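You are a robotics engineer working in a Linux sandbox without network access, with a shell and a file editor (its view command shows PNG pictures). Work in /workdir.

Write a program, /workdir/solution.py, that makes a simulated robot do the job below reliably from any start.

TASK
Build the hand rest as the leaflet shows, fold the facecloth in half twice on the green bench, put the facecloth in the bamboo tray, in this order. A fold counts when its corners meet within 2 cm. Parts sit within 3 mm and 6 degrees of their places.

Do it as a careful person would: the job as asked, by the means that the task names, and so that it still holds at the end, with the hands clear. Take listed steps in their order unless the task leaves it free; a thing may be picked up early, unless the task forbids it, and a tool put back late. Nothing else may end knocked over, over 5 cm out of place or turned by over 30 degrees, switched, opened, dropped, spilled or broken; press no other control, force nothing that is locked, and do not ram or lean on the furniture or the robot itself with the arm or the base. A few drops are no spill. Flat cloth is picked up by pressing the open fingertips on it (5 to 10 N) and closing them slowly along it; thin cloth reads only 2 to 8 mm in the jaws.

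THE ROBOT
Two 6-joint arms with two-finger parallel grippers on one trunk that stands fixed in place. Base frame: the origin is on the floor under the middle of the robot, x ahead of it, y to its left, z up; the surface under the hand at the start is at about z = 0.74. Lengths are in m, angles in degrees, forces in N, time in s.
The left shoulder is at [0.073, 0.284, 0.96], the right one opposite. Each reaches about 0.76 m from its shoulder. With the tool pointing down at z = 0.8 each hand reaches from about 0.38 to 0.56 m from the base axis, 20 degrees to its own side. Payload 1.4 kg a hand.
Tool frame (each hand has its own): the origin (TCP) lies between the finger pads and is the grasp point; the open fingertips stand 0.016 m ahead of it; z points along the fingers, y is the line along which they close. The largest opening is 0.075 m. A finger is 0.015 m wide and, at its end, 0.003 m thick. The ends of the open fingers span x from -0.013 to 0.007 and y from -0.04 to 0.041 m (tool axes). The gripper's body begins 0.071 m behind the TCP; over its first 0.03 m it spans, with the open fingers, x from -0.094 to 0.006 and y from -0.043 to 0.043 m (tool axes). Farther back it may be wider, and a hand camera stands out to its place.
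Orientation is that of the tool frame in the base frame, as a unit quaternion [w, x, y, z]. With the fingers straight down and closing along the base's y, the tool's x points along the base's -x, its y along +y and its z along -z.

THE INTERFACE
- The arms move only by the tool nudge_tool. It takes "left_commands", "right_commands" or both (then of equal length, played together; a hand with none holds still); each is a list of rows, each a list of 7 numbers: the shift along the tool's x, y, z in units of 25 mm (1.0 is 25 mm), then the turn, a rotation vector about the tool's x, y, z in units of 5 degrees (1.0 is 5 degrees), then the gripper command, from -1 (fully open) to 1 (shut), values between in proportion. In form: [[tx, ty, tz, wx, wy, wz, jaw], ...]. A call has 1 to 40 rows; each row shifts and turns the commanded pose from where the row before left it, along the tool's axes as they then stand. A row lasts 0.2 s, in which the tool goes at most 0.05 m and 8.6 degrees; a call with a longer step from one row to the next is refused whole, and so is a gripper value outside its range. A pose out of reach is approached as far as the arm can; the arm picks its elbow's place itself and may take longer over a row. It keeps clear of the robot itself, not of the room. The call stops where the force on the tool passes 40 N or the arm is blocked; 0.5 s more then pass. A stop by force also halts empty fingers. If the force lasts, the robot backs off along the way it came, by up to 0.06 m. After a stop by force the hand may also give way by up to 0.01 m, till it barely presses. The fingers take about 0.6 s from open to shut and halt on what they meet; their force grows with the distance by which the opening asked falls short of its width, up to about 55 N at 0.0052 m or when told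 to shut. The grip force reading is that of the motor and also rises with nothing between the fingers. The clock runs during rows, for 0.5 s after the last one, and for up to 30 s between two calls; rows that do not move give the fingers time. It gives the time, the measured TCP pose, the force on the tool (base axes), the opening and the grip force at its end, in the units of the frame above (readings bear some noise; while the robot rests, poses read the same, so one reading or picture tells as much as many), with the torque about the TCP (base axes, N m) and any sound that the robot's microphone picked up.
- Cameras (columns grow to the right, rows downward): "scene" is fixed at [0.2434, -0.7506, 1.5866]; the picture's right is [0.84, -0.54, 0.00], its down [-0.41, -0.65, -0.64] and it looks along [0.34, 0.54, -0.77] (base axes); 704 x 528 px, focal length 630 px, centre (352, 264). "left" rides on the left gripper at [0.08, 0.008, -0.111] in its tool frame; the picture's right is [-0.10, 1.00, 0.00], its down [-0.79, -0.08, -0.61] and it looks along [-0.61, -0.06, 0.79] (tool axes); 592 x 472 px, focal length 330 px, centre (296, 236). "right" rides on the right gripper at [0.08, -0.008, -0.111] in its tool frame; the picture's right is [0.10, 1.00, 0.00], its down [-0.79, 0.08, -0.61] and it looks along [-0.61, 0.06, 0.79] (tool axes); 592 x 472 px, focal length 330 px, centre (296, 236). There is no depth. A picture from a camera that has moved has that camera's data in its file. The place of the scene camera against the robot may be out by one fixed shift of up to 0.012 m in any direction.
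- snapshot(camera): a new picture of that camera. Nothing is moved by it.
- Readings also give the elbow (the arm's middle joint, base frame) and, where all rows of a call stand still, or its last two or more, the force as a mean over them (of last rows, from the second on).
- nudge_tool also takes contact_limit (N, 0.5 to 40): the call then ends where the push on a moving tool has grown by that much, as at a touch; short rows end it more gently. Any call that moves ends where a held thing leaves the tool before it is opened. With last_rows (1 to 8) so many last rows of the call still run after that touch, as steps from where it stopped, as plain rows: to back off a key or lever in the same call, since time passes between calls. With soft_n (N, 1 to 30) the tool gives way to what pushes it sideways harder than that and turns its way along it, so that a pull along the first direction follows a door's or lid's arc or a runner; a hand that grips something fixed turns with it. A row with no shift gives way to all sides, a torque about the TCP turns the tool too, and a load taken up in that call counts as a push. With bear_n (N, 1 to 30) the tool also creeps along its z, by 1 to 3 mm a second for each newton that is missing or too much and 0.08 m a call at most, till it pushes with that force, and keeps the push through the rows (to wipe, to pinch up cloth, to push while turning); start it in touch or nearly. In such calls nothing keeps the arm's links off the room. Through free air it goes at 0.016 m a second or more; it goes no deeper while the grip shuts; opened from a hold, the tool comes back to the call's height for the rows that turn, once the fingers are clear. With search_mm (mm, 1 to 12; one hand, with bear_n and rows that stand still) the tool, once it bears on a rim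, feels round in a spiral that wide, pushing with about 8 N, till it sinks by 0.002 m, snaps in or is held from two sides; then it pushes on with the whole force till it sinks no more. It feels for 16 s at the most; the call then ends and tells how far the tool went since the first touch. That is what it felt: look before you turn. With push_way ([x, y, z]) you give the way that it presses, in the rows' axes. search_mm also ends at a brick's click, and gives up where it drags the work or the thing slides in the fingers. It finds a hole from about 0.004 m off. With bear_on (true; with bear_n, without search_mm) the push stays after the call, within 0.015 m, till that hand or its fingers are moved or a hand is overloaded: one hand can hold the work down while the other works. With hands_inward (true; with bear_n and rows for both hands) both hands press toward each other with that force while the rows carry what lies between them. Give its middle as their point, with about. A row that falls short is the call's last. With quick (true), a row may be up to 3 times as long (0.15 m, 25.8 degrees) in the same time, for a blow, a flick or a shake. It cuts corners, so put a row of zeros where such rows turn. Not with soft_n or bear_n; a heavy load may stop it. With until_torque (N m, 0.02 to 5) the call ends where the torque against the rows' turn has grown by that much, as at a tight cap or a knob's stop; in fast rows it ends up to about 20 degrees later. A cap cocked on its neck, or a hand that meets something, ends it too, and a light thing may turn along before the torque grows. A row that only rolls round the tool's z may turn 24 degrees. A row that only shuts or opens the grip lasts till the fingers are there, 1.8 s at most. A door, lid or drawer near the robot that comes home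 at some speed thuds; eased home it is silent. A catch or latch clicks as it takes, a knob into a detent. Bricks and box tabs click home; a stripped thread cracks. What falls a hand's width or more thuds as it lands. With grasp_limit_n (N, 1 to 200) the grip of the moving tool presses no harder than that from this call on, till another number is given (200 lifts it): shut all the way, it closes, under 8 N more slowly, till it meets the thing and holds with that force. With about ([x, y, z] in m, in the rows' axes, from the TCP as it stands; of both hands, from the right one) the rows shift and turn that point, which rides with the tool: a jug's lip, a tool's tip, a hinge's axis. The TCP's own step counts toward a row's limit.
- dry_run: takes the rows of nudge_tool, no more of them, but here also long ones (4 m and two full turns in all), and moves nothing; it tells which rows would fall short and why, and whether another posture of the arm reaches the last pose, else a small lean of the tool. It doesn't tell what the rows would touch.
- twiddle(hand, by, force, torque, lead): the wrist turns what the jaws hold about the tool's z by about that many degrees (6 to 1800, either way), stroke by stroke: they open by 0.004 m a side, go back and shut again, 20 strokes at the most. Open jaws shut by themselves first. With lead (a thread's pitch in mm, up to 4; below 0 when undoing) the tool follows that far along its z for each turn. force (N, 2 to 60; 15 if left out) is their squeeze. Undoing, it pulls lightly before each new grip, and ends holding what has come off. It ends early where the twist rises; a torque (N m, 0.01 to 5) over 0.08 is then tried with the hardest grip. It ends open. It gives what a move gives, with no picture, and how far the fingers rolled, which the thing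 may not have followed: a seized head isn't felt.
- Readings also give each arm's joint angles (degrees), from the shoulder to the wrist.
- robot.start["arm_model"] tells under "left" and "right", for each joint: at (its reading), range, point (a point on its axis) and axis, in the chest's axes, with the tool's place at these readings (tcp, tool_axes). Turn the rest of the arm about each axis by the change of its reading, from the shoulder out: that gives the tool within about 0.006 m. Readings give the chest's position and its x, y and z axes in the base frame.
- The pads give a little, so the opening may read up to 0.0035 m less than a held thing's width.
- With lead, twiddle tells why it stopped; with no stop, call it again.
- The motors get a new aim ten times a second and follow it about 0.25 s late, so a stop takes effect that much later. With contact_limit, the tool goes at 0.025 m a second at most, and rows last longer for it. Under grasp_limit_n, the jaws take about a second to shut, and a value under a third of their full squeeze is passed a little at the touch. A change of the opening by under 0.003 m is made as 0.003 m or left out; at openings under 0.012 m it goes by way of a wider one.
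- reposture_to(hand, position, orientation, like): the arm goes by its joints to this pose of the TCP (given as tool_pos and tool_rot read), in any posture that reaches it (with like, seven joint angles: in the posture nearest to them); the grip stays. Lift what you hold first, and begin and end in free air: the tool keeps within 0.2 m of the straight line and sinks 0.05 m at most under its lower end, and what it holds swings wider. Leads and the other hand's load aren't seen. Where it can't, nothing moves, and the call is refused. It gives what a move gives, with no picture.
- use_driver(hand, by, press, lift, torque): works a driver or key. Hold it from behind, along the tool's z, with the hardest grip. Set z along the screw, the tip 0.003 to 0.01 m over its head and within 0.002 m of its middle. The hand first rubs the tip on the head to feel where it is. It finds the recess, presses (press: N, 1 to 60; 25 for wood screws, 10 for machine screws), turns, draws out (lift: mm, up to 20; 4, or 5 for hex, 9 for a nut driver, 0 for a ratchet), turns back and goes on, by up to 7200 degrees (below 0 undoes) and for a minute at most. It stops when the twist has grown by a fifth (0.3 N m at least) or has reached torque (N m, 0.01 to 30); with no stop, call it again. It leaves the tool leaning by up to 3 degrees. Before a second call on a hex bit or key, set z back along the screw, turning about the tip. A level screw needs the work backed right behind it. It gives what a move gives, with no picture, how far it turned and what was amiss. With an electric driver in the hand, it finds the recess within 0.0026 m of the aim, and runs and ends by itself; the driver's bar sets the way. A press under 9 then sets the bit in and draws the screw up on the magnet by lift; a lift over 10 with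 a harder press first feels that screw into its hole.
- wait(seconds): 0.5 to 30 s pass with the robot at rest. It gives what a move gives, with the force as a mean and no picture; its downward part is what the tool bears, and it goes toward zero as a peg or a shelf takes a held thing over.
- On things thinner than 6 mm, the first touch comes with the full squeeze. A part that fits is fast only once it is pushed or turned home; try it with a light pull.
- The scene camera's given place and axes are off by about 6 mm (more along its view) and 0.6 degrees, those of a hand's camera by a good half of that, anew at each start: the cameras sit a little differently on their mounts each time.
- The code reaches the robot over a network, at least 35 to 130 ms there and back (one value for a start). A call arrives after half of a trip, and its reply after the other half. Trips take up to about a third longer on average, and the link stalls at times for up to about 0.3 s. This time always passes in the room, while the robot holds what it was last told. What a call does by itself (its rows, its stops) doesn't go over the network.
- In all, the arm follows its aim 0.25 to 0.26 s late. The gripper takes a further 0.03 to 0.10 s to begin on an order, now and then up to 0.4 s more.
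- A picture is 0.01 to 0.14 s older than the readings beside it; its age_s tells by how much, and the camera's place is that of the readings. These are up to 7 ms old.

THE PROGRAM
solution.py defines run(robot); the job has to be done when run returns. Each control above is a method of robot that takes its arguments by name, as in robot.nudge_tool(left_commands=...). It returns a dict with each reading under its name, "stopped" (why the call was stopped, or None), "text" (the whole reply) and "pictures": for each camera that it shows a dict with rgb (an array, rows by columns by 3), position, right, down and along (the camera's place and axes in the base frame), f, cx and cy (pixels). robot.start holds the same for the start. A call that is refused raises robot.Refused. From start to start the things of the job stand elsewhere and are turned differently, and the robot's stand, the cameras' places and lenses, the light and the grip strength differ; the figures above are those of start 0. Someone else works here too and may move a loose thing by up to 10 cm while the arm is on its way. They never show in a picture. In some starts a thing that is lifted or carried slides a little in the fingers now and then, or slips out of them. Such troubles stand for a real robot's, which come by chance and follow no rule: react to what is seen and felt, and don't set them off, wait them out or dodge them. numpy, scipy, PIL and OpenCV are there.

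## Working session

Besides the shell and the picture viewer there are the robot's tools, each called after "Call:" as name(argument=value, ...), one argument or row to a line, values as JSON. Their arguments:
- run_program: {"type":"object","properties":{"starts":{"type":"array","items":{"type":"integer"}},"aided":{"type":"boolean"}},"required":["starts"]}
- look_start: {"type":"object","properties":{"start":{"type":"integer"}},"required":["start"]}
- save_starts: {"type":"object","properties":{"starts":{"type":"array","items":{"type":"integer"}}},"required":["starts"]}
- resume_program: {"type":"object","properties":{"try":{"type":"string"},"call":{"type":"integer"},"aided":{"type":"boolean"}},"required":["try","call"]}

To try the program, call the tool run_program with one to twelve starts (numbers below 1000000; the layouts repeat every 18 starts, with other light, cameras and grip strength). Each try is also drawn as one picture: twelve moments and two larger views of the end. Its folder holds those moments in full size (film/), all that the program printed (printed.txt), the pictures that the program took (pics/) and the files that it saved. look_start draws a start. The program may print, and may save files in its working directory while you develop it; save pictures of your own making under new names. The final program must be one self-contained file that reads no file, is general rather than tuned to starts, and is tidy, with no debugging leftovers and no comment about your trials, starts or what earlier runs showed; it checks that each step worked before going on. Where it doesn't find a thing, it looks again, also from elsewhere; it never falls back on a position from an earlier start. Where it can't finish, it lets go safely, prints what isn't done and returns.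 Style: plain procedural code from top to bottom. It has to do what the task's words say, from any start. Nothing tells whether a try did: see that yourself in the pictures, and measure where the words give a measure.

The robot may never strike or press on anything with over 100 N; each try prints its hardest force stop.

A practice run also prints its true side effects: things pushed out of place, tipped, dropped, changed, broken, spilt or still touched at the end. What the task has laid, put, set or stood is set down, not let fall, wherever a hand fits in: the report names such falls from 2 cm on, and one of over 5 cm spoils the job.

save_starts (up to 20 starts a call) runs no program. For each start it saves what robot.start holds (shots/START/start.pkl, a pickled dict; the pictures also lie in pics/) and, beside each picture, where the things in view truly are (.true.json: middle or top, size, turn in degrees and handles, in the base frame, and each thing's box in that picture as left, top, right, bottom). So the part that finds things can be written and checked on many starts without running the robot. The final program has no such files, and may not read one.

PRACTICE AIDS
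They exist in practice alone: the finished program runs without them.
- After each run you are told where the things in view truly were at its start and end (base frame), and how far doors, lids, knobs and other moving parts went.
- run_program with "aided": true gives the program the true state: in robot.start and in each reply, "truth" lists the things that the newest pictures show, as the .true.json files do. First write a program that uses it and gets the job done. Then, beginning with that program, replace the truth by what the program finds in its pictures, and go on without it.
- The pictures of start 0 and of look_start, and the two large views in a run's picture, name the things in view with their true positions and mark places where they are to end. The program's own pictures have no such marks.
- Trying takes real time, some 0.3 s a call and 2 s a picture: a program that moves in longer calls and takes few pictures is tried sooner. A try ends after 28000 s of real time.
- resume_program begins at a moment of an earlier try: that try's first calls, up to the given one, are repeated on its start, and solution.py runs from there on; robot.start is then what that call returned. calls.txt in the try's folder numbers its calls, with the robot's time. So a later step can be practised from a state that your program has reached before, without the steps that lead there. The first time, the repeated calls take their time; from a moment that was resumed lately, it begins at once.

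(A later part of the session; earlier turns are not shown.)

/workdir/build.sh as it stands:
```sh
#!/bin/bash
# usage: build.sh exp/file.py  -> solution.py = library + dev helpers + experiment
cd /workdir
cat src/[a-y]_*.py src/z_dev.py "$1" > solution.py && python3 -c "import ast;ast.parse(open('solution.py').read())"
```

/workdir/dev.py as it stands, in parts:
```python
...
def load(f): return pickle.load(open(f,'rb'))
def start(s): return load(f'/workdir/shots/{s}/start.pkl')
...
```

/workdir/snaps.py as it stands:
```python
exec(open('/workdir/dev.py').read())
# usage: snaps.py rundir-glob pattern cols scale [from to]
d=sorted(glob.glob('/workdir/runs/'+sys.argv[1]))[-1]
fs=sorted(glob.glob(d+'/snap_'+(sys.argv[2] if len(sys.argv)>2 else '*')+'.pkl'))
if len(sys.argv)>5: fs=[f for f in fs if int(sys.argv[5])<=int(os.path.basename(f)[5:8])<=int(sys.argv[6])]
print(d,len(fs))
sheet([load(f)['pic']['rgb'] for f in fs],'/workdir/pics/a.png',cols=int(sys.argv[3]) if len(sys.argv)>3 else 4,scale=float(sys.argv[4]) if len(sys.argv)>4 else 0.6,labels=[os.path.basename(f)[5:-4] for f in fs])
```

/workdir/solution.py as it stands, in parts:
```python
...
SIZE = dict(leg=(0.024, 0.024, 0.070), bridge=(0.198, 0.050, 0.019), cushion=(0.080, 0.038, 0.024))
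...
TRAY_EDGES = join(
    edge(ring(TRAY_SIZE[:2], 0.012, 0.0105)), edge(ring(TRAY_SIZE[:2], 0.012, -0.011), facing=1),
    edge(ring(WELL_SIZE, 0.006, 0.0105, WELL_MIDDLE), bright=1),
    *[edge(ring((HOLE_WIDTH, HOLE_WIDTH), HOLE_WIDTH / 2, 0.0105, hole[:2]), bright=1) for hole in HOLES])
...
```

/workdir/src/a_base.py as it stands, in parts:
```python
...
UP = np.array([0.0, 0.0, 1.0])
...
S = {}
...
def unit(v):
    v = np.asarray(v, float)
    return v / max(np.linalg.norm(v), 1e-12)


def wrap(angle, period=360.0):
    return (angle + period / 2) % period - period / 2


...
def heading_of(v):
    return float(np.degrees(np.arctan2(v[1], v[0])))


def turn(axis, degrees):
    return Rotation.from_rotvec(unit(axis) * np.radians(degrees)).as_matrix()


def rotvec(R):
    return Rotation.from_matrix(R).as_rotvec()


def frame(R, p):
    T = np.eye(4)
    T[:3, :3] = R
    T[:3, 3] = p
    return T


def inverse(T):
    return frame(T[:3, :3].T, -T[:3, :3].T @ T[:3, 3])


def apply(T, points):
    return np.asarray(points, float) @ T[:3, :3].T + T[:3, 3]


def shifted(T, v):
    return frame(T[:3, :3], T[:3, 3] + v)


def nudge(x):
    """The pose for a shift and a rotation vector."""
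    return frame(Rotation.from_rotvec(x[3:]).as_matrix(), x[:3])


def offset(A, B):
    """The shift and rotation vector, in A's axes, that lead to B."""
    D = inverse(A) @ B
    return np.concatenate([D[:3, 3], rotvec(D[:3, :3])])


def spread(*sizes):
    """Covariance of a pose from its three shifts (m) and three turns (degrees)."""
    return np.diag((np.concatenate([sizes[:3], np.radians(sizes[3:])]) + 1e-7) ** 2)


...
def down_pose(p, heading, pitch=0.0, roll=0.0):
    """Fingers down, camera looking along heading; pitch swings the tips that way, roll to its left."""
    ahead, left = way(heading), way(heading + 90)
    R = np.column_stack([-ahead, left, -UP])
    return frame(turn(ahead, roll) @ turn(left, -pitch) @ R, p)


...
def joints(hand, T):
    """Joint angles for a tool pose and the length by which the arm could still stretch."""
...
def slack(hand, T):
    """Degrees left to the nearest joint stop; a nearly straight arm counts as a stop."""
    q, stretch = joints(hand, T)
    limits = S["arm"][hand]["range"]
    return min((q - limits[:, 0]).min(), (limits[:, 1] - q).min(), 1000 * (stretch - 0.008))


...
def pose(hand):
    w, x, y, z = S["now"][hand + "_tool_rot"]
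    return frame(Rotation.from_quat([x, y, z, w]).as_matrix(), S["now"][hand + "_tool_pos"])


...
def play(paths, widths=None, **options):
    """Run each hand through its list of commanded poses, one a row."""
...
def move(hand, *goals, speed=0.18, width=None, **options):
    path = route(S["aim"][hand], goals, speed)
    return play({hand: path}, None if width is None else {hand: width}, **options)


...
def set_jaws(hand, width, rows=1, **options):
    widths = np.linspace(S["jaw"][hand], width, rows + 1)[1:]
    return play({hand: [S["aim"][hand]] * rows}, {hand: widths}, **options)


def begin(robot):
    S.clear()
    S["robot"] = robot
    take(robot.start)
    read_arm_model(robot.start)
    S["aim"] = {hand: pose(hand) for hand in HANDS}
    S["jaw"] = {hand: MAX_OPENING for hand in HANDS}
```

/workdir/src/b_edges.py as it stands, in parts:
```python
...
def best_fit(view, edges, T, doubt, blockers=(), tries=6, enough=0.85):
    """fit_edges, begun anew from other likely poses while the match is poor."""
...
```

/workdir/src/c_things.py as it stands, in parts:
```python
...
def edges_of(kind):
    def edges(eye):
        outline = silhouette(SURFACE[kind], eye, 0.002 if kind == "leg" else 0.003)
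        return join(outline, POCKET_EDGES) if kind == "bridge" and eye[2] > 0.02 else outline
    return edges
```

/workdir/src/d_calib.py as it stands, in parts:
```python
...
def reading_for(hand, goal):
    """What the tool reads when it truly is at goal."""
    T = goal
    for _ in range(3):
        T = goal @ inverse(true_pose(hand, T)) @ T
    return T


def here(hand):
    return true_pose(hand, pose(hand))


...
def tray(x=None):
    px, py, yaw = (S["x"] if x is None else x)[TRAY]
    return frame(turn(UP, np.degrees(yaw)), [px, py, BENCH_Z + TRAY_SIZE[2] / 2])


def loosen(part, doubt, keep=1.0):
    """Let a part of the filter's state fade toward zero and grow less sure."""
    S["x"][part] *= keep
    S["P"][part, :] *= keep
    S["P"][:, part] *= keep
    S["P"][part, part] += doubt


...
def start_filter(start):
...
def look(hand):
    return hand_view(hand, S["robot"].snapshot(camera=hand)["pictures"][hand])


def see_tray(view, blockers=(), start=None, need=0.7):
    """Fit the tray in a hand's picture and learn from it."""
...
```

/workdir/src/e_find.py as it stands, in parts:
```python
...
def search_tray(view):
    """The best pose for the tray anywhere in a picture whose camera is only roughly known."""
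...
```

```bash
cd /workdir && cat > src/z_dev.py <<'E'


# ---------------------------------------------------------------- dev only
import pickle, time, os
np.set_printoptions(precision=4, suppress=True, linewidth=200)
NAME = {'leg': 'brass leg', 'bridge': 'walnut bridge', 'cushion': 'wrist cushion'}

def truth(name, key='centre'):
    return [t for t in S.get('truth') or [] if t['name'] == NAME.get(name, name) and key in t]

def tframe(t): return frame(turn(UP, t['yaw']), t['centre'])

def log(*a):
    with open('log.txt', 'a') as f: print(f"[{S['now']['t']:6.1f}]", *a, file=f)

def slim(r): return {k: v for k, v in r.items() if k not in ('pictures', 'truth', 'arm_model')}

class Spy:
    def __init__(self, robot):
        self.r = robot; self.Refused = robot.Refused; self.start = robot.start; self.n = 0
        if 'arm_model' not in self.start:
            self.start = dict(self.start, arm_model=pickle.load(open('/workdir/shots/0/start.pkl', 'rb'))['arm_model'])
    def snapshot(self, camera):
        r = self.r.snapshot(camera=camera); self.n += 1
        if 'truth' in r: S['truth'] = r['truth']
        import inspect
        tag = S.pop('tag', None) or [f.function for f in inspect.stack(0)[1:] if f.function not in ('look', 'snap', '<listcomp>', '<dictcomp>')][0]
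        keep = {k: S[k] for k in S if k not in ('robot', 'now', 'truth', 'arm', 'views')}
        p = dict(r['pictures'][camera]); p['rgb'] = np.asarray(p['rgb'], np.uint8)
        pickle.dump(dict(pic=p, cam=camera, tag=tag, truth=r.get('truth'), now=slim(S['now']), S=keep), open(f'snap_{self.n:03d}_{camera}_{tag}.pkl', 'wb'))
        return r
    def __getattr__(self, name):
        def call(**kw):
            r = getattr(self.r, name)(**kw)
            with open('calls.pkl', 'ab') as f: pickle.dump(dict(name=name, kw=kw, reply=slim(r), aim=dict(S['aim'])), f)
            return r
        return call

def snap(cam, tag=''):
    S['tag'] = tag
    return S['robot'].snapshot(camera=cam)['pictures'][cam]

def dev_begin(robot):
    spy = Spy(robot); begin(spy); S['truth'] = robot.start.get('truth')

def show(tag, hand):
    r = S['now']
    D = inverse(S['aim'][hand]) @ pose(hand)
    log(f"{tag:10s} {hand[0]} p={here(hand)[:3,3] if 'x' in S else pose(hand)[:3,3]} err={((pose(hand)[:3,3]-S['aim'][hand][:3,3])*1000).round(1)} rot={np.degrees(rotvec(D[:3,:3])).round(1)} F={r[hand+'_contact_force']} open={r[hand+'_opening']} ff={r[hand+'_finger_force']} stop={r['stopped']}")

def mm(x): return (np.array(x) * [1000, 1000, 1000, 57.3, 57.3, 57.3][:len(x)]).round(1)

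def in_tray(kind):
    t = truth('bamboo tray')
    if not t: return []
    T = tframe(t[0])
    return [(mm(apply(inverse(T), p['centre'])).tolist(), round(wrap(p['yaw'] - t[0]['yaw'], 180)), p.get('tilt')) for p in truth(kind)]

def cloth():
    t = truth('facecloth')
    return t[0] if t else None

def cshow(tag, cam='scene'):
    snap(cam, tag); c = cloth()
    if c:
        C = np.array(c['own_corners'])
        log(tag, {k: v for k, v in c.items() if k not in ('name', 'box', 'corners')}, 'sides', np.linalg.norm(C - np.roll(C, -1, 0), axis=1).round(3))
    return c
E
cat > exp/e5.py <<'E'

def go(hand, *goals, **options):
    return move(hand, *[reading_for(hand, g) for g in goals], **options)

def settle(hand, goal, within=0.0007, tries=4):
    for _ in range(tries):
        want = reading_for(hand, goal); miss = offset(pose(hand), want)
        if np.linalg.norm(miss[:3]) + 0.04 * np.linalg.norm(miss[3:]) < within: break
        play({hand: [S['aim'][hand] @ nudge(miss)] * 2})
    log('settle', _, mm(offset(pose(hand), reading_for(hand, goal))))

def vantage(hand, target, distance):
    best = None
    az = heading_of(target - S['arm'][hand]['base'])
    for pitch in range(-20, 45, 5):
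        T = down_pose([0, 0, 0], az, pitch); C = T @ S['mount'][hand]
        T = shifted(T, target - apply(C, distance * unit([0, -0.3, 1])))
        cost = abs(pitch) + 20 * max(0, 8 - slack(hand, T))
        if best is None or cost < best[0]: best = cost, T
    return best[1]

GRIP = dict(leg=0.016, bridge=0.0105, cushion=0.0125)
def grip_pose(kind, heading, pitch):
    T = down_pose([0, 0, GRIP[kind] - 0.008], heading, pitch)
    return shifted(T, -0.008 * T[:3, 2] + 0.002 * T[:3, 0])

def strain(hand, T):
    return 20 * max(0, 7 - min(slack(hand, T), slack(hand, shifted(T, [0, 0, 0.06])))) + 0.05 * abs(joints(hand, T)[0][5])

def tray_seen(hand, T):
    c = apply(inverse(T @ S['mount'][hand]) @ tray(), TRAY_EDGES['p'][::6]); u = c[:, :2] / np.maximum(c[:, 2:], 0.01)
    return ((abs(u[:, 0]) < 0.88) & (u[:, 1] > -0.7) & (u[:, 1] < -0.1 + 0.4 * abs(u[:, 0]))).mean()

def plan(hand, kind, P, G):
    best = None; yaws = range(0, 360, 15) if kind == 'leg' else (0, 180)
    for pitch in range(-25, 36, 5):
        pair = []
        for T in (P, G):
            c = [(strain(hand, T @ grip_pose(kind, y, pitch)) - 40 * min(0.4, tray_seen(hand, T @ grip_pose(kind, y, pitch))), y) for y in yaws]
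            pair.append(min(c))
        cost = pair[0][0] + pair[1][0] + abs(pitch)
        if best is None or cost < best[0]: best = cost, pitch, pair[0][1], pair[1][1]
    return best

def run(robot):
    dev_begin(robot); start_filter(S['robot'].start)
    h = 'right'
    t = truth('bamboo tray')[0]; T0 = tframe(t)
    parts = [(k, inverse(T0) @ tframe(p)) for k in SIZE for p in truth(k)]
    go(h, vantage(h, T0[:3, 3], 0.40))
    v = look(h); f = search_tray(v); log('search', f['share'], f['count'])
    S['x'][TRAY] = [*f['T'][:2, 3], np.radians(heading_of(f['T'][:3, 0]))]
    f = see_tray(v, start=f['T']); log('tray', f['share'], f['count'], mm(offset(T0, tray())))
    if len(parts) < 5: parts = [(k, inverse(T0) @ tframe(p)) for k in SIZE for p in truth(k)]
    goals = [[-0.0695, 0.11, 0.046], [0.0695, 0.11, 0.046], [0, 0.11, 0.08], [-0.0505, 0.11, 0.095], [0.0505, 0.11, 0.095]]
    for i, (kind, P) in enumerate(parts):
        blockers = lambda: [(tray() @ Q, SIZE[k]) for j, (k, Q) in enumerate(parts) if j != i]
        if kind == 'bridge': goals[2][2] = parts[0][1][2, 3] + 0.035 + 0.0095
        if kind == 'cushion': goals[i][2] = parts[2][1][2, 3] + 0.0095 + 0.012
        G = frame(np.eye(3), goals[i])
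        cost, pitch, y0, y1 = plan(h, kind, tray() @ P, tray() @ G); log('=====', kind, cost, pitch, y0, y1)
        g = grip_pose(kind, y0, pitch); w = min(0.075, SIZE[kind][1] + 0.024)
        A = tray() @ P @ g
        up = here(h); up[2, 3] = max(up[2, 3], 0.92)
        hi = A.copy(); hi[2, 3] = 0.92
        go(h, up, hi, shifted(A, [0, 0, 0.05]), width=w)
        v = look(h); f = see_tray(v, blockers() + [(tray() @ P, SIZE[kind])]); log('tray', f['share'], f['count'], in_tray(kind))
        p = best_fit(v, edges_of(kind), tray() @ P, spread(.004, .004, 0, 0, 0, 0 if kind == 'leg' else 4), blockers(), enough=0.7)
        log('part', p['share'], p['count'], mm(offset(tray() @ P, p['T'])))
        P = inverse(tray()) @ p['T']; A = tray() @ P @ g
        go(h, A, speed=0.08); settle(h, A, 0.0015); show('at', h)
        v = look(h); f = see_tray(v, blockers() + [(tray() @ P, SIZE[kind])]); log('tray', f['share'], f['count'], mm(offset(here(h), tray() @ P @ g)))
        held = inverse(here(h)) @ tray() @ P
        set_jaws(h, 0, 4); show('closed', h)
        go(h, shifted(A, [0, 0, 0.03]), speed=0.08); show('lifted', h)
        held[1, 3] = 0
        v = look(h); f = see_tray(v, blockers() + [(here(h) @ held, SIZE[kind])]); log('tray', f['share'], f['count'], in_tray(kind))
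        # in-hand fit
        def in_hand(v, held):
            M = np.zeros((6, 6)); R = held[:3, :3].T; M[:3, :3] = R; M[3:, 3:] = R
            p = best_fit(v, edges_of(kind), v['tool'] @ held, M @ spread(.002, .001, .002, 1, 3, 1) @ M.T, enough=0.7)
            new = inverse(v['tool']) @ p['T']; log('in hand', p['share'], p['count'], mm(np.linalg.inv(M) @ offset(held, new)), mm(np.sqrt(np.diag(p['doubt']))))
            return new
        held = in_hand(v, held)
        spin = frame(turn(UP, y1 - y0), [0, 0, 0])
        B = lambda dz: shifted(tray() @ G @ spin @ inverse(held), [0, 0, dz])
        top = max(B(0.03)[2, 3], 0.81 + (0.03 if i > 1 else 0) + 0.012 + SIZE[kind][2] / 2 + GRIP[kind])
        up = here(h); up[2, 3] = top; hi = B(0); hi[2, 3] = top
        go(h, up, hi, B(0.012), speed=0.12)
        for dz in (0.005, 0.005):
            v = look(h); f = see_tray(v, blockers() + [(here(h) @ held, SIZE[kind])]); log('tray', f['share'], f['count'], in_tray(kind))
            held = in_hand(v, held); log('est', mm(offset(tray(), here(h) @ held)))
            settle(h, B(dz))
        show('above', h); snap(h, 'above'); log('true', in_tray(kind), 'est', mm(offset(tray(), here(h) @ held)))
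        d = (here(h)[:3, :3].T @ -UP).tolist()
        r = play({h: [S['aim'][h]] * 5}, bear_n=20, search_mm=4, push_way=d); show('searched', h); log(r['text'][:420].replace('\n', ' '))
        snap(h, 'searched'); log('true', in_tray(kind), 'est', mm(offset(tray(), here(h) @ held)))
        r = play({h: [S['aim'][h]] * 8}, bear_n=30, push_way=d); show('pushed', h); log([l for l in r['text'].split('\n') if not l.startswith(('left', 'right', 'chest'))])
        snap(h, 'pushed'); log('true', in_tray(kind), 'est', mm(offset(tray(), here(h) @ held)))
        parts[i] = (kind, frame(np.eye(3), apply(inverse(tray()), (here(h) @ held)[:3, 3])))
        for k in range(14):
            if S['now'][h + '_contact_force'][2] < 4: break
            play({h: [shifted(S['aim'][h], [0, 0, 0.008])] * 2}); show('ease', h)
        set_jaws(h, SIZE[kind][1] + 0.014, 3); show('opened', h)
        move(h, shifted(S['aim'][h], [0, 0, 0.06]), speed=0.1); show('up', h); S['aim'][h] = pose(h)
        loosen(TRAY, np.diag([0.002, 0.002, 0.02]) ** 2)
        v = look(h); f = see_tray(v, blockers()); log('tray', f['share'], f['count'], in_tray(kind), truth('bamboo tray')[0])
    go(h, vantage(h, T0[:3, 3], 0.40)); snap(h, 'end'); log([in_tray(k) for k in SIZE])
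E
./build.sh exp/e5.py
```

```text
(no output)
```

Call:
run_program(
  starts=[0,7,10],
  aided=true,
)

```text
start 0: the program ran to its end; ended at 258 s after 170 calls; force stops 1, the hardest at 40 N; side effects: none; picture: runs/007_start0/film.png
truly, at the start (base frame, m): walnut bridge middle [0.447, -0.419, 0.756], turned 155.0 degrees; brass leg middle [0.553, -0.314, 0.782], turned -26.0 degrees; brass leg middle [0.473, -0.275, 0.782], turned -26.0 degrees; wrist cushion middle [0.532, -0.375, 0.759], turned 152.0 degrees; wrist cushion middle [0.429, -0.325, 0.759], turned 156.0 degrees; facecloth middle [0.479, 0.193, 0.755], its own corners [[0.428, 0.248, 0.743], [0.363, 0.136, 0.752], [0.596, 0.139, 0.743], [0.561, 0.338, 0.746]], 48% lying open; green bench top [0.578, -0.053, 0.74], turned -90.0 degrees; bamboo tray top [0.471, -0.369, 0.747], turned 154.0 degrees; bamboo tray middle [0.458, -0.396, 0.751], turned 154.0 degrees
truly, at the end (base frame, m): walnut bridge middle [0.409, -0.498, 0.816], turned 154.0 degrees; brass leg middle [0.346, -0.466, 0.782], turned 64.0 degrees; wrist cushion middle [0.455, -0.521, 0.832], turned 154.0 degrees; wrist cushion middle [0.364, -0.476, 0.832], turned 154.0 degrees; facecloth middle [0.479, 0.193, 0.755], its own corners [[0.428, 0.248, 0.743], [0.363, 0.136, 0.752], [0.596, 0.139, 0.743], [0.561, 0.338, 0.746]], 48% lying open; green bench top [0.578, -0.053, 0.74], turned -90.0 degrees; bamboo tray top [0.471, -0.369, 0.747], turned 154.0 degrees; bamboo tray middle [0.458, -0.397, 0.751], turned 154.0 degrees

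start 7: the program crashed; ended at 55 s after 39 calls; force stops 0; side effects: none; picture: runs/007_start7/film.png
truly, at the start (base frame, m): walnut bridge middle [0.403, -0.263, 0.756], turned -132.0 degrees; brass leg middle [0.334, -0.13, 0.782], turned 47.0 degrees; brass leg middle [0.273, -0.196, 0.782], turned 47.0 degrees; wrist cushion middle [0.386, -0.169, 0.759], turned -135.0 degrees; wrist cushion middle [0.308, -0.252, 0.759], turned -131.0 degrees; facecloth middle [0.491, 0.147, 0.755], its own corners [[0.393, 0.202, 0.743], [0.39, 0.068, 0.754], [0.618, 0.127, 0.743], [0.521, 0.304, 0.745]], 50% lying open; green bench top [0.528, -0.053, 0.74], turned -90.0 degrees; bamboo tray top [0.362, -0.225, 0.747], turned -133.0 degrees; bamboo tray middle [0.384, -0.246, 0.751], turned -133.0 degrees; hand rest leaflet middle [0.725, -0.24, 0.873], turned -88.0 degrees
truly, at the end (base frame, m): walnut bridge middle [0.403, -0.263, 0.756], turned -132.0 degrees; brass leg middle [0.514, -0.271, 0.782], turned 62.0 degrees; brass leg middle [0.273, -0.196, 0.782], turned 47.0 degrees; wrist cushion middle [0.386, -0.169, 0.759], turned -135.0 degrees; wrist cushion middle [0.308, -0.252, 0.759], turned -131.0 degrees; facecloth middle [0.491, 0.147, 0.755], its own corners [[0.393, 0.202, 0.743], [0.39, 0.068, 0.754], [0.618, 0.127, 0.743], [0.521, 0.304, 0.745]], 50% lying open; green bench top [0.528, -0.053, 0.74], turned -90.0 degrees; bamboo tray top [0.362, -0.225, 0.747], turned -133.0 degrees; bamboo tray middle [0.384, -0.246, 0.751], turned -133.0 degrees; hand rest leaflet middle [0.725, -0.24, 0.873], turned -88.0 degrees
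Traceback (most recent call last):
  File "solution.py", line 774, in run
    go(h, A, speed=0.08); settle(h, A, 0.0015); show('at', h)
                          ~~~~~~^^^^^^^^^^^^^^
  File "solution.py", line 712, in settle
    play({hand: [S['aim'][hand] @ nudge(miss)] * 2})
    ~~~~^^^^^^^^^^^^^^^^^^^^^^^^^^^^^^^^^^^^^^^^^^^^
  File "solution.py", line 187, in play
    reply = take(S["robot"].nudge_tool(**{h + "_commands": r[i:i + 40] for h, r in rows.items()}, **options))
                 ~~~~~~~~~~~~~~~~~~~~~^^^^^^^^^^^^^^^^^^^^^^^^^^^^^^^^^^^^^^^^^^^^^^^^^^^^^^^^^^^^^^^^^^^^^^
  File "solution.py", line 669, in call
    r = getattr(self.r, name)(**kw)
Refused: row 1 steps farther than a row can; nothing moved

start 10: the program crashed; ended at 155 s after 105 calls; force stops 0; side effects: none; picture: runs/007_start10/film.png
truly, at the start (base frame, m): walnut bridge middle [0.435, -0.245, 0.756], turned 166.0 degrees; brass leg middle [0.521, -0.122, 0.782], turned -15.0 degrees; brass leg middle [0.434, -0.098, 0.782], turned -15.0 degrees; wrist cushion middle [0.511, -0.186, 0.759], turned 163.0 degrees; wrist cushion middle [0.401, -0.156, 0.759], turned 167.0 degrees; facecloth middle [0.57, 0.23, 0.756], its own corners [[0.535, 0.302, 0.743], [0.443, 0.211, 0.754], [0.668, 0.152, 0.743], [0.678, 0.354, 0.745]], 48% lying open; green bench top [0.627, -0.003, 0.74], turned -90.0 degrees; bamboo tray top [0.45, -0.191, 0.747], turned 165.0 degrees; bamboo tray middle [0.442, -0.221, 0.751], turned 165.0 degrees
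truly, at the end (base frame, m): walnut bridge middle [0.414, -0.328, 0.816], turned 165.0 degrees; brass leg middle [0.481, -0.346, 0.782], turned 59.0 degrees; brass leg middle [0.345, -0.31, 0.782], turned 77.0 degrees; wrist cushion middle [0.51, -0.186, 0.759], turned 163.0 degrees; wrist cushion middle [0.401, -0.156, 0.759], turned 167.0 degrees; facecloth middle [0.57, 0.23, 0.756], its own corners [[0.535, 0.302, 0.743], [0.443, 0.211, 0.754], [0.668, 0.152, 0.743], [0.678, 0.354, 0.745]], 48% lying open; green bench top [0.627, -0.003, 0.74], turned -90.0 degrees; bamboo tray top [0.45, -0.191, 0.747], turned 165.0 degrees; bamboo tray middle [0.442, -0.221, 0.751], turned 165.0 degrees; hand rest leaflet middle [0.843, -0.189, 0.873], turned -90.0 degrees
Traceback (most recent call last):
  File "solution.py", line 774, in run
    go(h, A, speed=0.08); settle(h, A, 0.0015); show('at', h)
                          ~~~~~~^^^^^^^^^^^^^^
  File "solution.py", line 712, in settle
    play({hand: [S['aim'][hand] @ nudge(miss)] * 2})
    ~~~~^^^^^^^^^^^^^^^^^^^^^^^^^^^^^^^^^^^^^^^^^^^^
  File "solution.py", line 187, in play
    reply = take(S["robot"].nudge_tool(**{h + "_commands": r[i:i + 40] for h, r in rows.items()}, **options))
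                 ~~~~~~~~~~~~~~~~~~~~~^^^^^^^^^^^^^^^^^^^^^^^^^^^^^^^^^^^^^^^^^^^^^^^^^^^^^^^^^^^^^^^^^^^^^^
  File "solution.py", line 669, in call
    r = getattr(self.r, name)(**kw)
Refused: row 1 steps farther than a row can; nothing moved
```

```bash
cd /workdir && cut -c1-260 runs/007_start0/log.txt | grep -v ease | head -75; tail -8 runs/007_start7/log.txt | cut -c1-200
```

```text
[   1.8] search 0.8454722762107849 418
[   1.8] tray 0.8439555764198303 418 [ 4.1  9.   0.   0.   0.  -4.4]
[   1.8] ===== leg -15.043257991895816 0 285 270
[   8.7] tray 0.9347657561302185 327 [([-49.4, -115.3, 31.0], 0, 0), ([39.6, -115.3, 31.0], 0, 0)]
[   8.7] part 0.8974509835243225 105 [ 0.7 -0.8 -0.  -0.  -0.  -0. ]
[  12.6] settle 2 [ 0.   0.2 -0.9 -0.1 -0.1  0. ]
[  12.6] at         r p=[ 0.5484 -0.3087  0.7972] err=[-0.5 -1.6  2.4] rot=[-0.1  0.1 -0.1] F=[-1.2, 0.6, -0.8] open=0.048 ff=0.1 stop=None
[  12.6] tray 0.908865749835968 192 [-0.4 -0.5  0.3  0.1 -0.2  0.1]
[  15.2] closed     r p=[ 0.5488 -0.3119  0.7981] err=[-0.5 -1.8  2.2] rot=[ 0.1  0.  -0.1] F=[0.3, 0.6, 1.5] open=0.0226 ff=55.0 stop=None
[  16.7] lifted     r p=[ 0.5459 -0.3092  0.8202] err=[-2.7 -0.5 -8. ] rot=[ 0.9 -0.4  0.1] F=[-0.9, -0.2, -1.3] open=0.0226 ff=55.0 stop=None
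[  16.7] tray 0.917722225189209 256 [([-46.8, -116.3, 52.0], 0, 1), ([39.6, -115.3, 31.0], 0, 0)]
[  16.7] in hand 0.9289655089378357 48 [-0.1  0.1  1.  -0.2  0.1 -0. ] [0.4 0.9 1.4 1.  0.7 1. ]
[  24.2] tray 0.9101146459579468 247 [([-68.7, 106.7, 62.0], -15, 1), ([39.6, -115.3, 31.0], 0, 0)]
[  24.2] in hand 0.965961217880249 48 [-0.7 -0.1  0.7  0.1  0.4  0. ] [0.5 1.  1.4 1.  0.7 1. ]
[  24.2] est [-68.7 103.5  59.7   0.9   0.  -14.8]
[  28.2] settle 3 [ 0.   1.4  0.3 -0.2 -0.  -0.1]
[  28.2] tray 0.8968597054481506 224 [([-71.3, 114.3, 53.0], -15, 0), ([39.6, -115.3, 31.0], 0, 0)]
[  28.2] in hand 0.8701416254043579 51 [-0.3  0.1  0.7 -0.   1.   0. ] [0.4 1.  1.3 1.  0.7 1. ]
[  28.2] est [-71.1 110.3  50.3   1.1   0.3 -15. ]
[  32.4] settle 3 [-0.1 -1.3 -2.3  0.3  0.3  0. ]
[  32.4] above      r p=[ 0.4614 -0.5308  0.8182] err=[-1.9  2.  -7.7] rot=[-1.3 -0.2 -0.1] F=[-0.2, 0.3, -0.6] open=0.0226 ff=55.6 stop=None
[  32.4] true [([-68.2, 114.7, 51.0], -15, 1), ([39.6, -115.3, 31.0], 0, 0)] est [-68.1 109.9  48.7  -0.3  -0.3 -15. ]
[  46.1] searched   r p=[ 0.464  -0.5333  0.7984] err=[0. 0. 0.] rot=[0. 0. 0.] F=[2.9, -1.6, 1.3] open=0.0226 ff=54.3 stop=stopped in row 5 (right hand): it sank and bears again, or is held from two sides; the commanded pose is now the measured one
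[  46.1] t: 46.1 left_tool_pos: [0.2717, -0.0195, 0.9829] left_tool_rot: [-0.001, 0.001, 1.0, -0.003] left_contact_force: [-0.1, -0.7, 0.6] left_mean force: [0.03, -0.1, 0.07] left_ft_torque: [-0.02, -0.03, 0.0] left_opening: 0.075 left_finger_force: 0.0 left_
[  46.1] true [([-70.4, 112.5, 32.0], -15, 5), ([40.0, -116.2, 31.0], 0, 0)] est [-70.7 110.3  29.2  -2.1  -3.2 -15.2]
[  48.3] pushed     r p=[ 0.4642 -0.5338  0.7951] err=[0. 0. 0.] rot=[0. 0. 0.] F=[-0.5, 1.9, 17.5] open=0.0226 ff=55.1 stop=None
[  48.3] ['t: 48.3']
[  48.3] true [([-70.4, 112.5, 31.0], -16, 4), ([40.0, -116.2, 31.0], 0, 0)] est [-71.3 110.9  25.8  -1.4  -2.7 -15.3]
[  53.6] opened     r p=[ 0.4604 -0.5316  0.7846] err=[ -3.7   2.1 -42.6] rot=[-1.1  0.3  0.1] F=[-1.0, 0.6, 0.5] open=0.0382 ff=0.1 stop=None
[  55.4] up         r p=[ 0.463  -0.5357  0.8369] err=[ -1.7  -1.7 -50.1] rot=[-0.8  0.2  0.3] F=[-1.5, -0.3, -1.0] open=0.0382 ff=0.1 stop=None
[  55.4] tray 0.8306311368942261 269 [([-68.7, 111.1, 31.0], -15, 0), ([40.0, -116.2, 31.0], 0, 0)] {'name': 'bamboo tray', 'centre': [0.458, -0.397, 0.751], 'size': [0.235, 0.286, 0.022], 'yaw': 154.0, 'tilt': 0, 'foot_top_z': [0.74, 0.762]}
[  55.4] ===== leg -26.13948413350354 0 300 210
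[  62.8] tray 0.9372895359992981 328 [([-68.7, 111.1, 31.0], -15, 0), ([40.0, -116.2, 31.0], 0, 0)]
[  62.8] part 0.849342942237854 105 [ 0.4 -0.6 -0.   0.  -0.  -0. ]
[  66.6] settle 2 [-0.2 -0.7 -0.7 -0.1  0.2  0. ]
[  66.6] at         r p=[ 0.467  -0.2753  0.7973] err=[1.3 2.2 6.3] rot=[-0.9  0.6 -0.1] F=[-1.3, -0.2, -0.1] open=0.0482 ff=0.0 stop=None
[  66.6] tray 0.9365925788879395 266 [-0.  -2.1 -0.6 -0.2 -0.   0.1]
[  73.3] closed     r p=[ 0.4683 -0.2752  0.7976] err=[1.5 2.1 6.6] rot=[-0.9  0.6 -0.1] F=[-0.7, -0.4, 0.9] open=0.0226 ff=54.8 stop=None
[  74.9] lifted     r p=[ 0.4647 -0.2743  0.8281] err=[-1.5  1.1  0.1] rot=[-0.2  0.1 -0.2] F=[-0.6, -0.1, -2.0] open=0.0226 ff=55.2 stop=None
[  74.9] tray 0.9453917145729065 309 [([-68.7, 111.1, 31.0], -15, 0), ([42.2, -116.3, 61.0], 0, 1)]
[  74.9] in hand 0.9485988020896912 49 [ 0.1  0.2  1.2 -0.3 -0.1 -0. ] [0.6 0.8 1.3 0.9 0.8 1. ]
[  79.8] tray 0.8748213052749634 247 [([-68.7, 111.1, 31.0], -15, 0), ([70.8, 105.7, 63.0], -89, 1)]
[  79.8] in hand 0.9281985759735107 51 [-0.7  0.   1.2  0.3  1.1  0. ] [0.6 0.8 1.3 0.9 0.8 1. ]
[  79.8] est [ 68.7 103.1  59.9   0.2   0.6 -89.7]
[  84.0] settle 3 [ 0.6  0.5 -0.6 -0.1 -0.1  0.1]
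[  84.0] tray 0.8246044516563416 217 [([-68.7, 111.1, 31.0], -15, 0), ([71.3, 113.8, 53.0], -90, 1)]
[  84.0] in hand 0.8933452367782593 52 [-0.6  0.1  0.9 -0.1  0.6  0. ] [0.6 0.9 1.3 0.9 0.8 1. ]
[  84.0] est [ 68.1 109.5  49.3   0.8  -0.2 -90.1]
[  88.3] settle 3 [ 0.4 -0.2  1.2 -0.1  0.2 -0.1]
[  88.3] above      r p=[ 0.3352 -0.4665  0.8218] err=[0.2 2.5 2.1] rot=[-0.5 -0.7 -0.2] F=[0.8, 0.5, -0.5] open=0.0226 ff=54.8 stop=None
[  88.3] true [([-68.7, 111.1, 31.0], -15, 0), ([73.1, 112.4, 56.0], -89, 1)] est [ 69.2 109.6  52.2  -0.2   0.1 -90.1]
[  92.9] searched   r p=[ 0.3364 -0.4661  0.7968] err=[0. 0. 0.] rot=[0. 0. 0.] F=[-0.2, 0.0, 0.3] open=0.0226 ff=54.5 stop=stopped in row 5 (right hand): the force on the tool passed its limit at 40 N (the readings are from after the stop); the commanded pose
[  92.9] t: 92.9 left_tool_pos: [0.2717, -0.0194, 0.9829] left_tool_rot: [-0.001, 0.001, 1.0, -0.003] left_contact_force: [-0.2, -0.4, 0.9] left_mean force: [0.16, 0.03, 0.08] left_ft_torque: [0.0, 0.03, -0.06] left_opening: 0.075 left_finger_force: 0.1 left_j
[  92.9] true [([-68.7, 111.1, 31.0], -15, 0), ([71.3, 111.6, 31.0], -90, 2)] est [ 68.3 108.7  27.3  -0.1   0.1 -90.2]
[  95.2] pushed     r p=[ 0.3362 -0.4671  0.7936] err=[0. 0. 0.] rot=[0. 0. 0.] F=[-2.8, 2.8, 23.9] open=0.0226 ff=54.8 stop=None
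[  95.2] ['t: 95.2', 'stops so far: 1, the hardest at 40 N']
[  95.2] true [([-68.7, 111.1, 31.0], -15, 0), ([71.3, 111.6, 31.0], -89, 1)] est [ 68.  109.8  24.    0.    0.3 -90.2]
[ 101.4] opened     r p=[ 0.3361 -0.4675  0.7963] err=[ -0.2  -0.5 -37.2] rot=[-0.2  0.   0. ] F=[0.6, 0.0, -0.8] open=0.038 ff=0.1 stop=None
[ 103.2] up         r p=[ 0.3352 -0.4673  0.8515] err=[ -1.3  -0.1 -41.7] rot=[-0.5  0.2  0. ] F=[-1.0, 0.0, -0.8] open=0.038 ff=0.1 stop=None
[ 103.2] tray 0.8253272175788879 291 [([-68.7, 111.1, 31.0], -15, 0), ([70.4, 111.1, 31.0], -90, 0)] {'name': 'bamboo tray', 'centre': [0.458, -0.397, 0.751], 'size': [0.235, 0.286, 0.022], 'yaw': 154.0, 'tilt': 0, 'foot_top_z': [0.74, 0.762]}
[ 103.2] ===== bridge -12.697154291886978 0 180 180
[ 106.6] tray 0.8878753185272217 157 [([0.2, 24.6, 5.0], 0, 0)]
[ 106.6] part 0.7359216213226318 266 [ 0.6 -0.6  0.  -0.   0.  -0.5]
[ 109.5] settle 1 [-0.6 -0.4  0.3 -0.   0.2  0.2]
[ 109.5] at         r p=[ 0.4357 -0.4182  0.7668] err=[ 2.3 -1.6  7.1] rot=[-0.2 -0.9 -0.2] F=[-0.9, -0.2, 0.8] open=0.074 ff=0.0 stop=None
[ 109.5] tray 0.9631991982460022 54 [-0.4 -0.4  0.1 -0.   0.2  0.2]
[ 111.3] closed     r p=[ 0.4355 -0.4181  0.7655] err=[ 1.9 -1.4  6. ] rot=[-0.  -0.6 -0.2] F=[0.1, 0.1, 0.5] open=0.0498 ff=55.3 stop=None
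[ 112.9] lifted     r p=[ 0.4361 -0.419   0.793 ] err=[-0.  -0.2 -3.5] rot=[ 0.1  0.2 -0.1] F=[-0.4, 1.3, -1.6] open=0.0498 ff=55.1 stop=None
[ 112.9] tray 0.9277768731117249 103 [([-1.1, 25.1, 32.0], 0, 0)]
[ 112.9] in hand 0.6736915111541748 231 [ 0.1  0.3  0.4  0.5  1.6 -0.1] [0.3 0.1 0.3 0.7 0.2 0.1]
[ 115.8] tray 0.9828097224235535 67 [([-2.1, 109.1, 90.0], 0, 2)]
[ 115.8] in hand 0.665778398513794 230 [ 0.3 -0.3 -0.4  0.   0.  -0. ] [0.3 0.1 0.3 0.7 0.2 0.1]
[ 115.8] est [ -1.9 108.5  88.1   0.1   0.5   0.4]
[ 119.9] settle 3 [-0.2  0.8 -1.4  0.2 -0.1  0. ]
[ 119.9] tray 0.9825659394264221 51 [([0.2, 111.4, 76.0], 0, 2)]
[  47.3] ease       r p=[ 0.5248 -0.282   0.7955] err=[  0.1   0.3 -30.9] rot=[-0.2 -0.1  0. ] F=[-0.1, -1.4, 5.2] open=0.0226 ff=58.4 stop=None
[  48.3] ease       r p=[ 0.5248 -0.2819  0.7959] err=[  0.1   0.4 -38.5] rot=[-0.1 -0.2  0. ] F=[0.5, -0.3, 1.8] open=0.0226 ff=59.0 stop=None
[  49.8] opened     r p=[ 0.5226 -0.2822  0.7894] err=[ -2.1   0.  -44.8] rot=[ 0.8 -0.2 -0.2] F=[-1.1, -0.3, 0.4] open=0.0376 ff=0.0 stop=None
[  51.4] up         r p=[ 0.5219 -0.2792  0.8421] err=[ -3.    2.9 -52. ] rot=[ 1.  -0.1 -0.1] F=[3.1, -0.3, 0.0] open=0.0376 ff=0.0 stop=None
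[  51.4] tray 0.8556624054908752 174 [([-70.4, 112.1, 31.0], 15, 0), ([39.1, -115.3, 31.0], 0, 0)] {'name': 'bamboo tray', 'centre': [0.384, -0.246, 0.751], 'size': [0.235, 0.286, 0.022], 'yaw': -133.
[  51.4] ===== leg -26.833714460153217 0 300 90
[  52.9] tray 0.963927149772644 170 [([-70.4, 112.1, 31.0], 15, 0), ([39.1, -115.3, 31.0], 0, 0)]
[  52.9] part 0.0 0 [0. 0. 0. 0. 0. 0.]
```

```bash
cd /workdir && cut -c1-200 runs/007_start0/log.txt | grep -v ease | tail -n +76 | grep -v "left_tool\|settle\|in hand" | head -70; python3 snaps.py '007_start0' '*' 6 0.5 1 30
```

```text
[ 119.9] est [  0.2 110.8  74.2   0.1  -0.2  -0.1]
[ 124.2] above      r p=[ 0.3992 -0.4964  0.8364] err=[ 1.5 -0.5 -0.6] rot=[0.1 0.2 0.2] F=[-0.2, 0.2, -1.3] open=0.0498 ff=54.9 stop=None
[ 124.2] true [([-0.7, 110.9, 76.0], 0, 2)] est [ -0.7 110.2  75.1  -0.1   0.1  -0.1]
[ 142.5] searched   r p=[ 0.3966 -0.4971  0.8237] err=[0. 0. 0.] rot=[0. 0. 0.] F=[1.7, 0.1, 8.1] open=0.0498 ff=54.5 stop=None
[ 142.5] true [([0.2, 111.4, 66.0], 1, 1)] est [  1.1 112.   62.5   0.1   1.8   0.6]
[ 144.7] pushed     r p=[ 0.3972 -0.4981  0.8212] err=[0. 0. 0.] rot=[0. 0. 0.] F=[-1.2, -0.4, 24.1] open=0.0498 ff=54.9 stop=None
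[ 144.7] ['t: 144.7', 'stops so far: 1, the hardest at 40 N']
[ 144.7] true [([0.2, 111.4, 65.0], 0, 1)] est [  0.  112.6  60.    0.    1.9   0.2]
[ 152.0] opened     r p=[ 0.3895 -0.4939  0.8149] err=[ -7.8   4.2 -54.6] rot=[0.2 2.3 0.1] F=[-2.0, 0.3, 0.4] open=0.0638 ff=0.0 stop=None
[ 153.6] up         r p=[ 0.3916 -0.4954  0.8698] err=[ -6.    2.9 -59.7] rot=[0.2 3.4 0.1] F=[0.0, 0.3, -0.6] open=0.0638 ff=0.0 stop=None
[ 153.6] tray 0.8506742119789124 167 [([0.2, 111.4, 65.0], 1, 0)] {'name': 'bamboo tray', 'centre': [0.458, -0.397, 0.751], 'size': [0.235, 0.286, 0.022], 'yaw': 154.0, 'tilt': 0, 'foot_top_z': [0.74,
[ 153.6] ===== cushion -15.468923045219746 5 180 180
[ 156.7] tray 0.9621789455413818 147 [([-56.9, -52.2, 8.0], -2, 0), ([57.6, -52.0, 8.0], 2, 0)]
[ 156.7] part 0.6836417317390442 89 [-0.1 -0.4  0.   0.   0.  -0.3]
[ 159.9] at         r p=[ 0.5238 -0.3755  0.7713] err=[ 0.8 -0.3  7.8] rot=[-0.4 -0.6 -0.1] F=[-1.5, 0.7, -0.6] open=0.0638 ff=0.0 stop=None
[ 159.9] tray 0.950369656085968 95 [ 0.9  0.   0.1  0.1  0.4 -0.2]
[ 162.0] closed     r p=[ 0.5237 -0.3747  0.771 ] err=[0.5 0.1 7.3] rot=[-0.4 -0.3 -0.2] F=[-1.7, 0.6, 0.8] open=0.0332 ff=50.8 stop=None
[ 163.5] lifted     r p=[ 0.5218 -0.3746  0.7993] err=[-1.4  0.1 -2. ] rot=[0.1 0.4 0. ] F=[-0.1, -0.2, -0.9] open=0.0332 ff=50.8 stop=None
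[ 163.5] tray 0.9426802396774292 119 [([-54.2, -50.9, 36.0], -2, 1), ([57.6, -52.0, 8.0], 2, 0)]
[ 166.9] tray 0.9735006093978882 80 [([-51.7, 110.5, 100.0], 1, 0), ([57.6, -52.0, 8.0], 2, 0)]
[ 166.9] est [-52.5 111.2  98.4  -0.2   1.2  -0.4]
[ 170.9] tray 0.974144458770752 76 [([-49.9, 111.4, 87.0], 1, 1), ([57.6, -52.0, 8.0], 2, 0)]
[ 170.9] est [-50.4 110.6  85.4   0.1  -0.1   0.5]
[ 174.9] above      r p=[ 0.4479 -0.5164  0.8517] err=[-0.3 -0.6  2.8] rot=[-0.3 -0.3 -0.1] F=[0.0, -0.7, 0.2] open=0.0332 ff=50.7 stop=None
[ 174.9] true [([-49.9, 109.2, 88.0], 0, 1), ([57.6, -52.0, 8.0], 2, 0)] est [-50.1 109.6  86.5  -0.1   0.1  -0. ]
[ 193.2] searched   r p=[ 0.449  -0.5193  0.8419] err=[0. 0. 0.] rot=[0. 0. 0.] F=[-0.2, 0.6, 11.6] open=0.0332 ff=50.9 stop=None
[ 193.2] true [([-52.1, 109.2, 81.0], 0, 1), ([57.6, -52.0, 8.0], 2, 0)] est [-52.7 111.9  76.8   0.6   1.1   0. ]
[ 195.4] pushed     r p=[ 0.4489 -0.5196  0.8393] err=[0. 0. 0.] rot=[0. 0. 0.] F=[-0.2, 1.3, 23.1] open=0.0332 ff=50.7 stop=None
[ 195.4] ['t: 195.4', 'stops so far: 1, the hardest at 40 N']
[ 195.4] true [([-52.1, 109.2, 81.0], 0, 1), ([57.6, -52.0, 8.0], 2, 0)] est [-52.9 112.2  74.2   0.7   1.9   0. ]
[ 204.3] opened     r p=[ 0.4465 -0.5204  0.8405] err=[ -2.5  -0.8 -55.1] rot=[-0.2  2.7  0.3] F=[-0.8, 0.2, 0.9] open=0.052 ff=0.0 stop=None
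[ 205.9] up         r p=[ 0.4472 -0.5201  0.8928] err=[ -2.1  -0.3 -62.9] rot=[-0.2  3.7  0.3] F=[-0.7, -0.4, -1.4] open=0.052 ff=0.0 stop=None
[ 205.9] tray 0.9759523272514343 94 [([-52.1, 111.4, 81.0], 0, 0), ([57.6, -52.0, 8.0], 2, 0)] {'name': 'bamboo tray', 'centre': [0.458, -0.397, 0.751], 'size': [0.235, 0.286, 0.022], 'yaw': 154.0, 't
[ 205.9] ===== cushion -23.822195723645642 0 180 180
[ 208.8] tray 0.9590784311294556 220 [([-52.1, 111.4, 81.0], 0, 0), ([57.6, -52.0, 8.0], 2, 0)]
[ 208.8] part 0.8397977352142334 89 [-1.1 -0.8  0.   0.   0.  -0.1]
[ 212.7] at         r p=[ 0.4215 -0.3246  0.7707] err=[-1.8 -2.6 -1.8] rot=[-0.3  0.  -0.2] F=[-1.7, 0.5, 0.0] open=0.062 ff=0.0 stop=None
[ 212.7] tray 0.8861804008483887 175 [ 0.5 -0.8 -0.6  0.1  0.  -0.2]
[ 214.7] closed     r p=[ 0.4211 -0.3244  0.7712] err=[-2.1 -2.8 -1.5] rot=[-0.   0.1 -0.2] F=[-1.1, -0.2, 0.7] open=0.0332 ff=51.5 stop=None
[ 216.1] lifted     r p=[ 0.4169 -0.3253  0.7953] err=[-3.9 -1.  -6.3] rot=[0.3 0.5 0.1] F=[0.0, 0.2, -0.7] open=0.0332 ff=51.3 stop=None
[ 216.1] tray 0.8975488543510437 218 [([-52.1, 111.4, 81.0], 0, 0), ([61.7, -51.1, 32.0], 2, 1)]
[ 219.4] tray 0.9724418520927429 158 [([-52.1, 111.4, 81.0], 0, 0), ([51.6, 110.9, 97.0], 0, 1)]
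[ 219.4] est [ 47.3 110.1  94.5   0.4  -2.7   0.2]
[ 223.4] tray 0.9591891765594482 171 [([-51.7, 112.8, 81.0], 0, 0), ([56.1, 110.8, 88.0], 0, 2)]
[ 223.4] est [ 51.3 110.1  86.    0.1   0.5  -0.6]
[ 227.5] above      r p=[ 0.354  -0.4727  0.8509] err=[-2.1 -1.4 -1.2] rot=[ 0.   0.4 -0.1] F=[-1.3, -0.9, -0.3] open=0.0332 ff=51.9 stop=None
[ 227.5] true [([-51.2, 111.9, 81.0], 0, 0), ([53.9, 110.8, 88.0], 0, 2)] est [ 49.3 109.7  85.8   0.    0.   -0. ]
[ 245.3] searched   r p=[ 0.3553 -0.4758  0.843 ] err=[0. 0. 0.] rot=[0. 0. 0.] F=[3.3, -0.6, 9.9] open=0.0332 ff=51.3 stop=None
[ 245.3] true [([-50.8, 113.2, 82.0], -1, 1), ([51.6, 110.9, 81.0], -1, 1)] est [ 46.9 111.9  77.8  -0.2  -0.3  -0.6]
[ 247.6] pushed     r p=[ 0.3561 -0.4769  0.8401] err=[0. 0. 0.] rot=[0. 0. 0.] F=[-0.4, 0.7, 26.0] open=0.0332 ff=51.9 stop=None
[ 247.6] ['t: 247.6', 'stops so far: 1, the hardest at 40 N']
[ 247.6] true [([-51.7, 112.8, 81.0], 0, 1), ([50.3, 111.3, 80.0], 0, 1)] est [ 45.6 112.5  74.9  -0.1  -0.   -0.1]
[ 254.7] opened     r p=[ 0.3585 -0.4785  0.8412] err=[  2.4  -1.6 -46.8] rot=[-0.1 -0.2 -0.5] F=[0.1, 0.5, 0.3] open=0.0518 ff=0.0 stop=None
[ 256.3] up         r p=[ 0.3602 -0.4796  0.8962] err=[  3.9  -2.6 -51.8] rot=[-0.   0.4 -0.5] F=[0.5, -0.3, -0.9] open=0.0518 ff=0.0 stop=None
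[ 256.3] tray 0.9495022296905518 204 [([-51.7, 112.8, 81.0], 0, 0), ([49.9, 112.2, 81.0], 0, 0)] {'name': 'bamboo tray', 'centre': [0.458, -0.397, 0.751], 'size': [0.235, 0.286, 0.022], 'yaw': 154.0, 
[ 258.4] [[([-70.0, 111.6, 31.0], -15, 0), ([70.4, 111.1, 31.0], -90, 0)], [([-0.2, 112.3, 65.0], 0, 0)], [([-51.7, 112.8, 81.0], 0, 0), ([49.9, 112.2, 81.0], 0, 0)]]
/workdir/runs/007_start0 30
```

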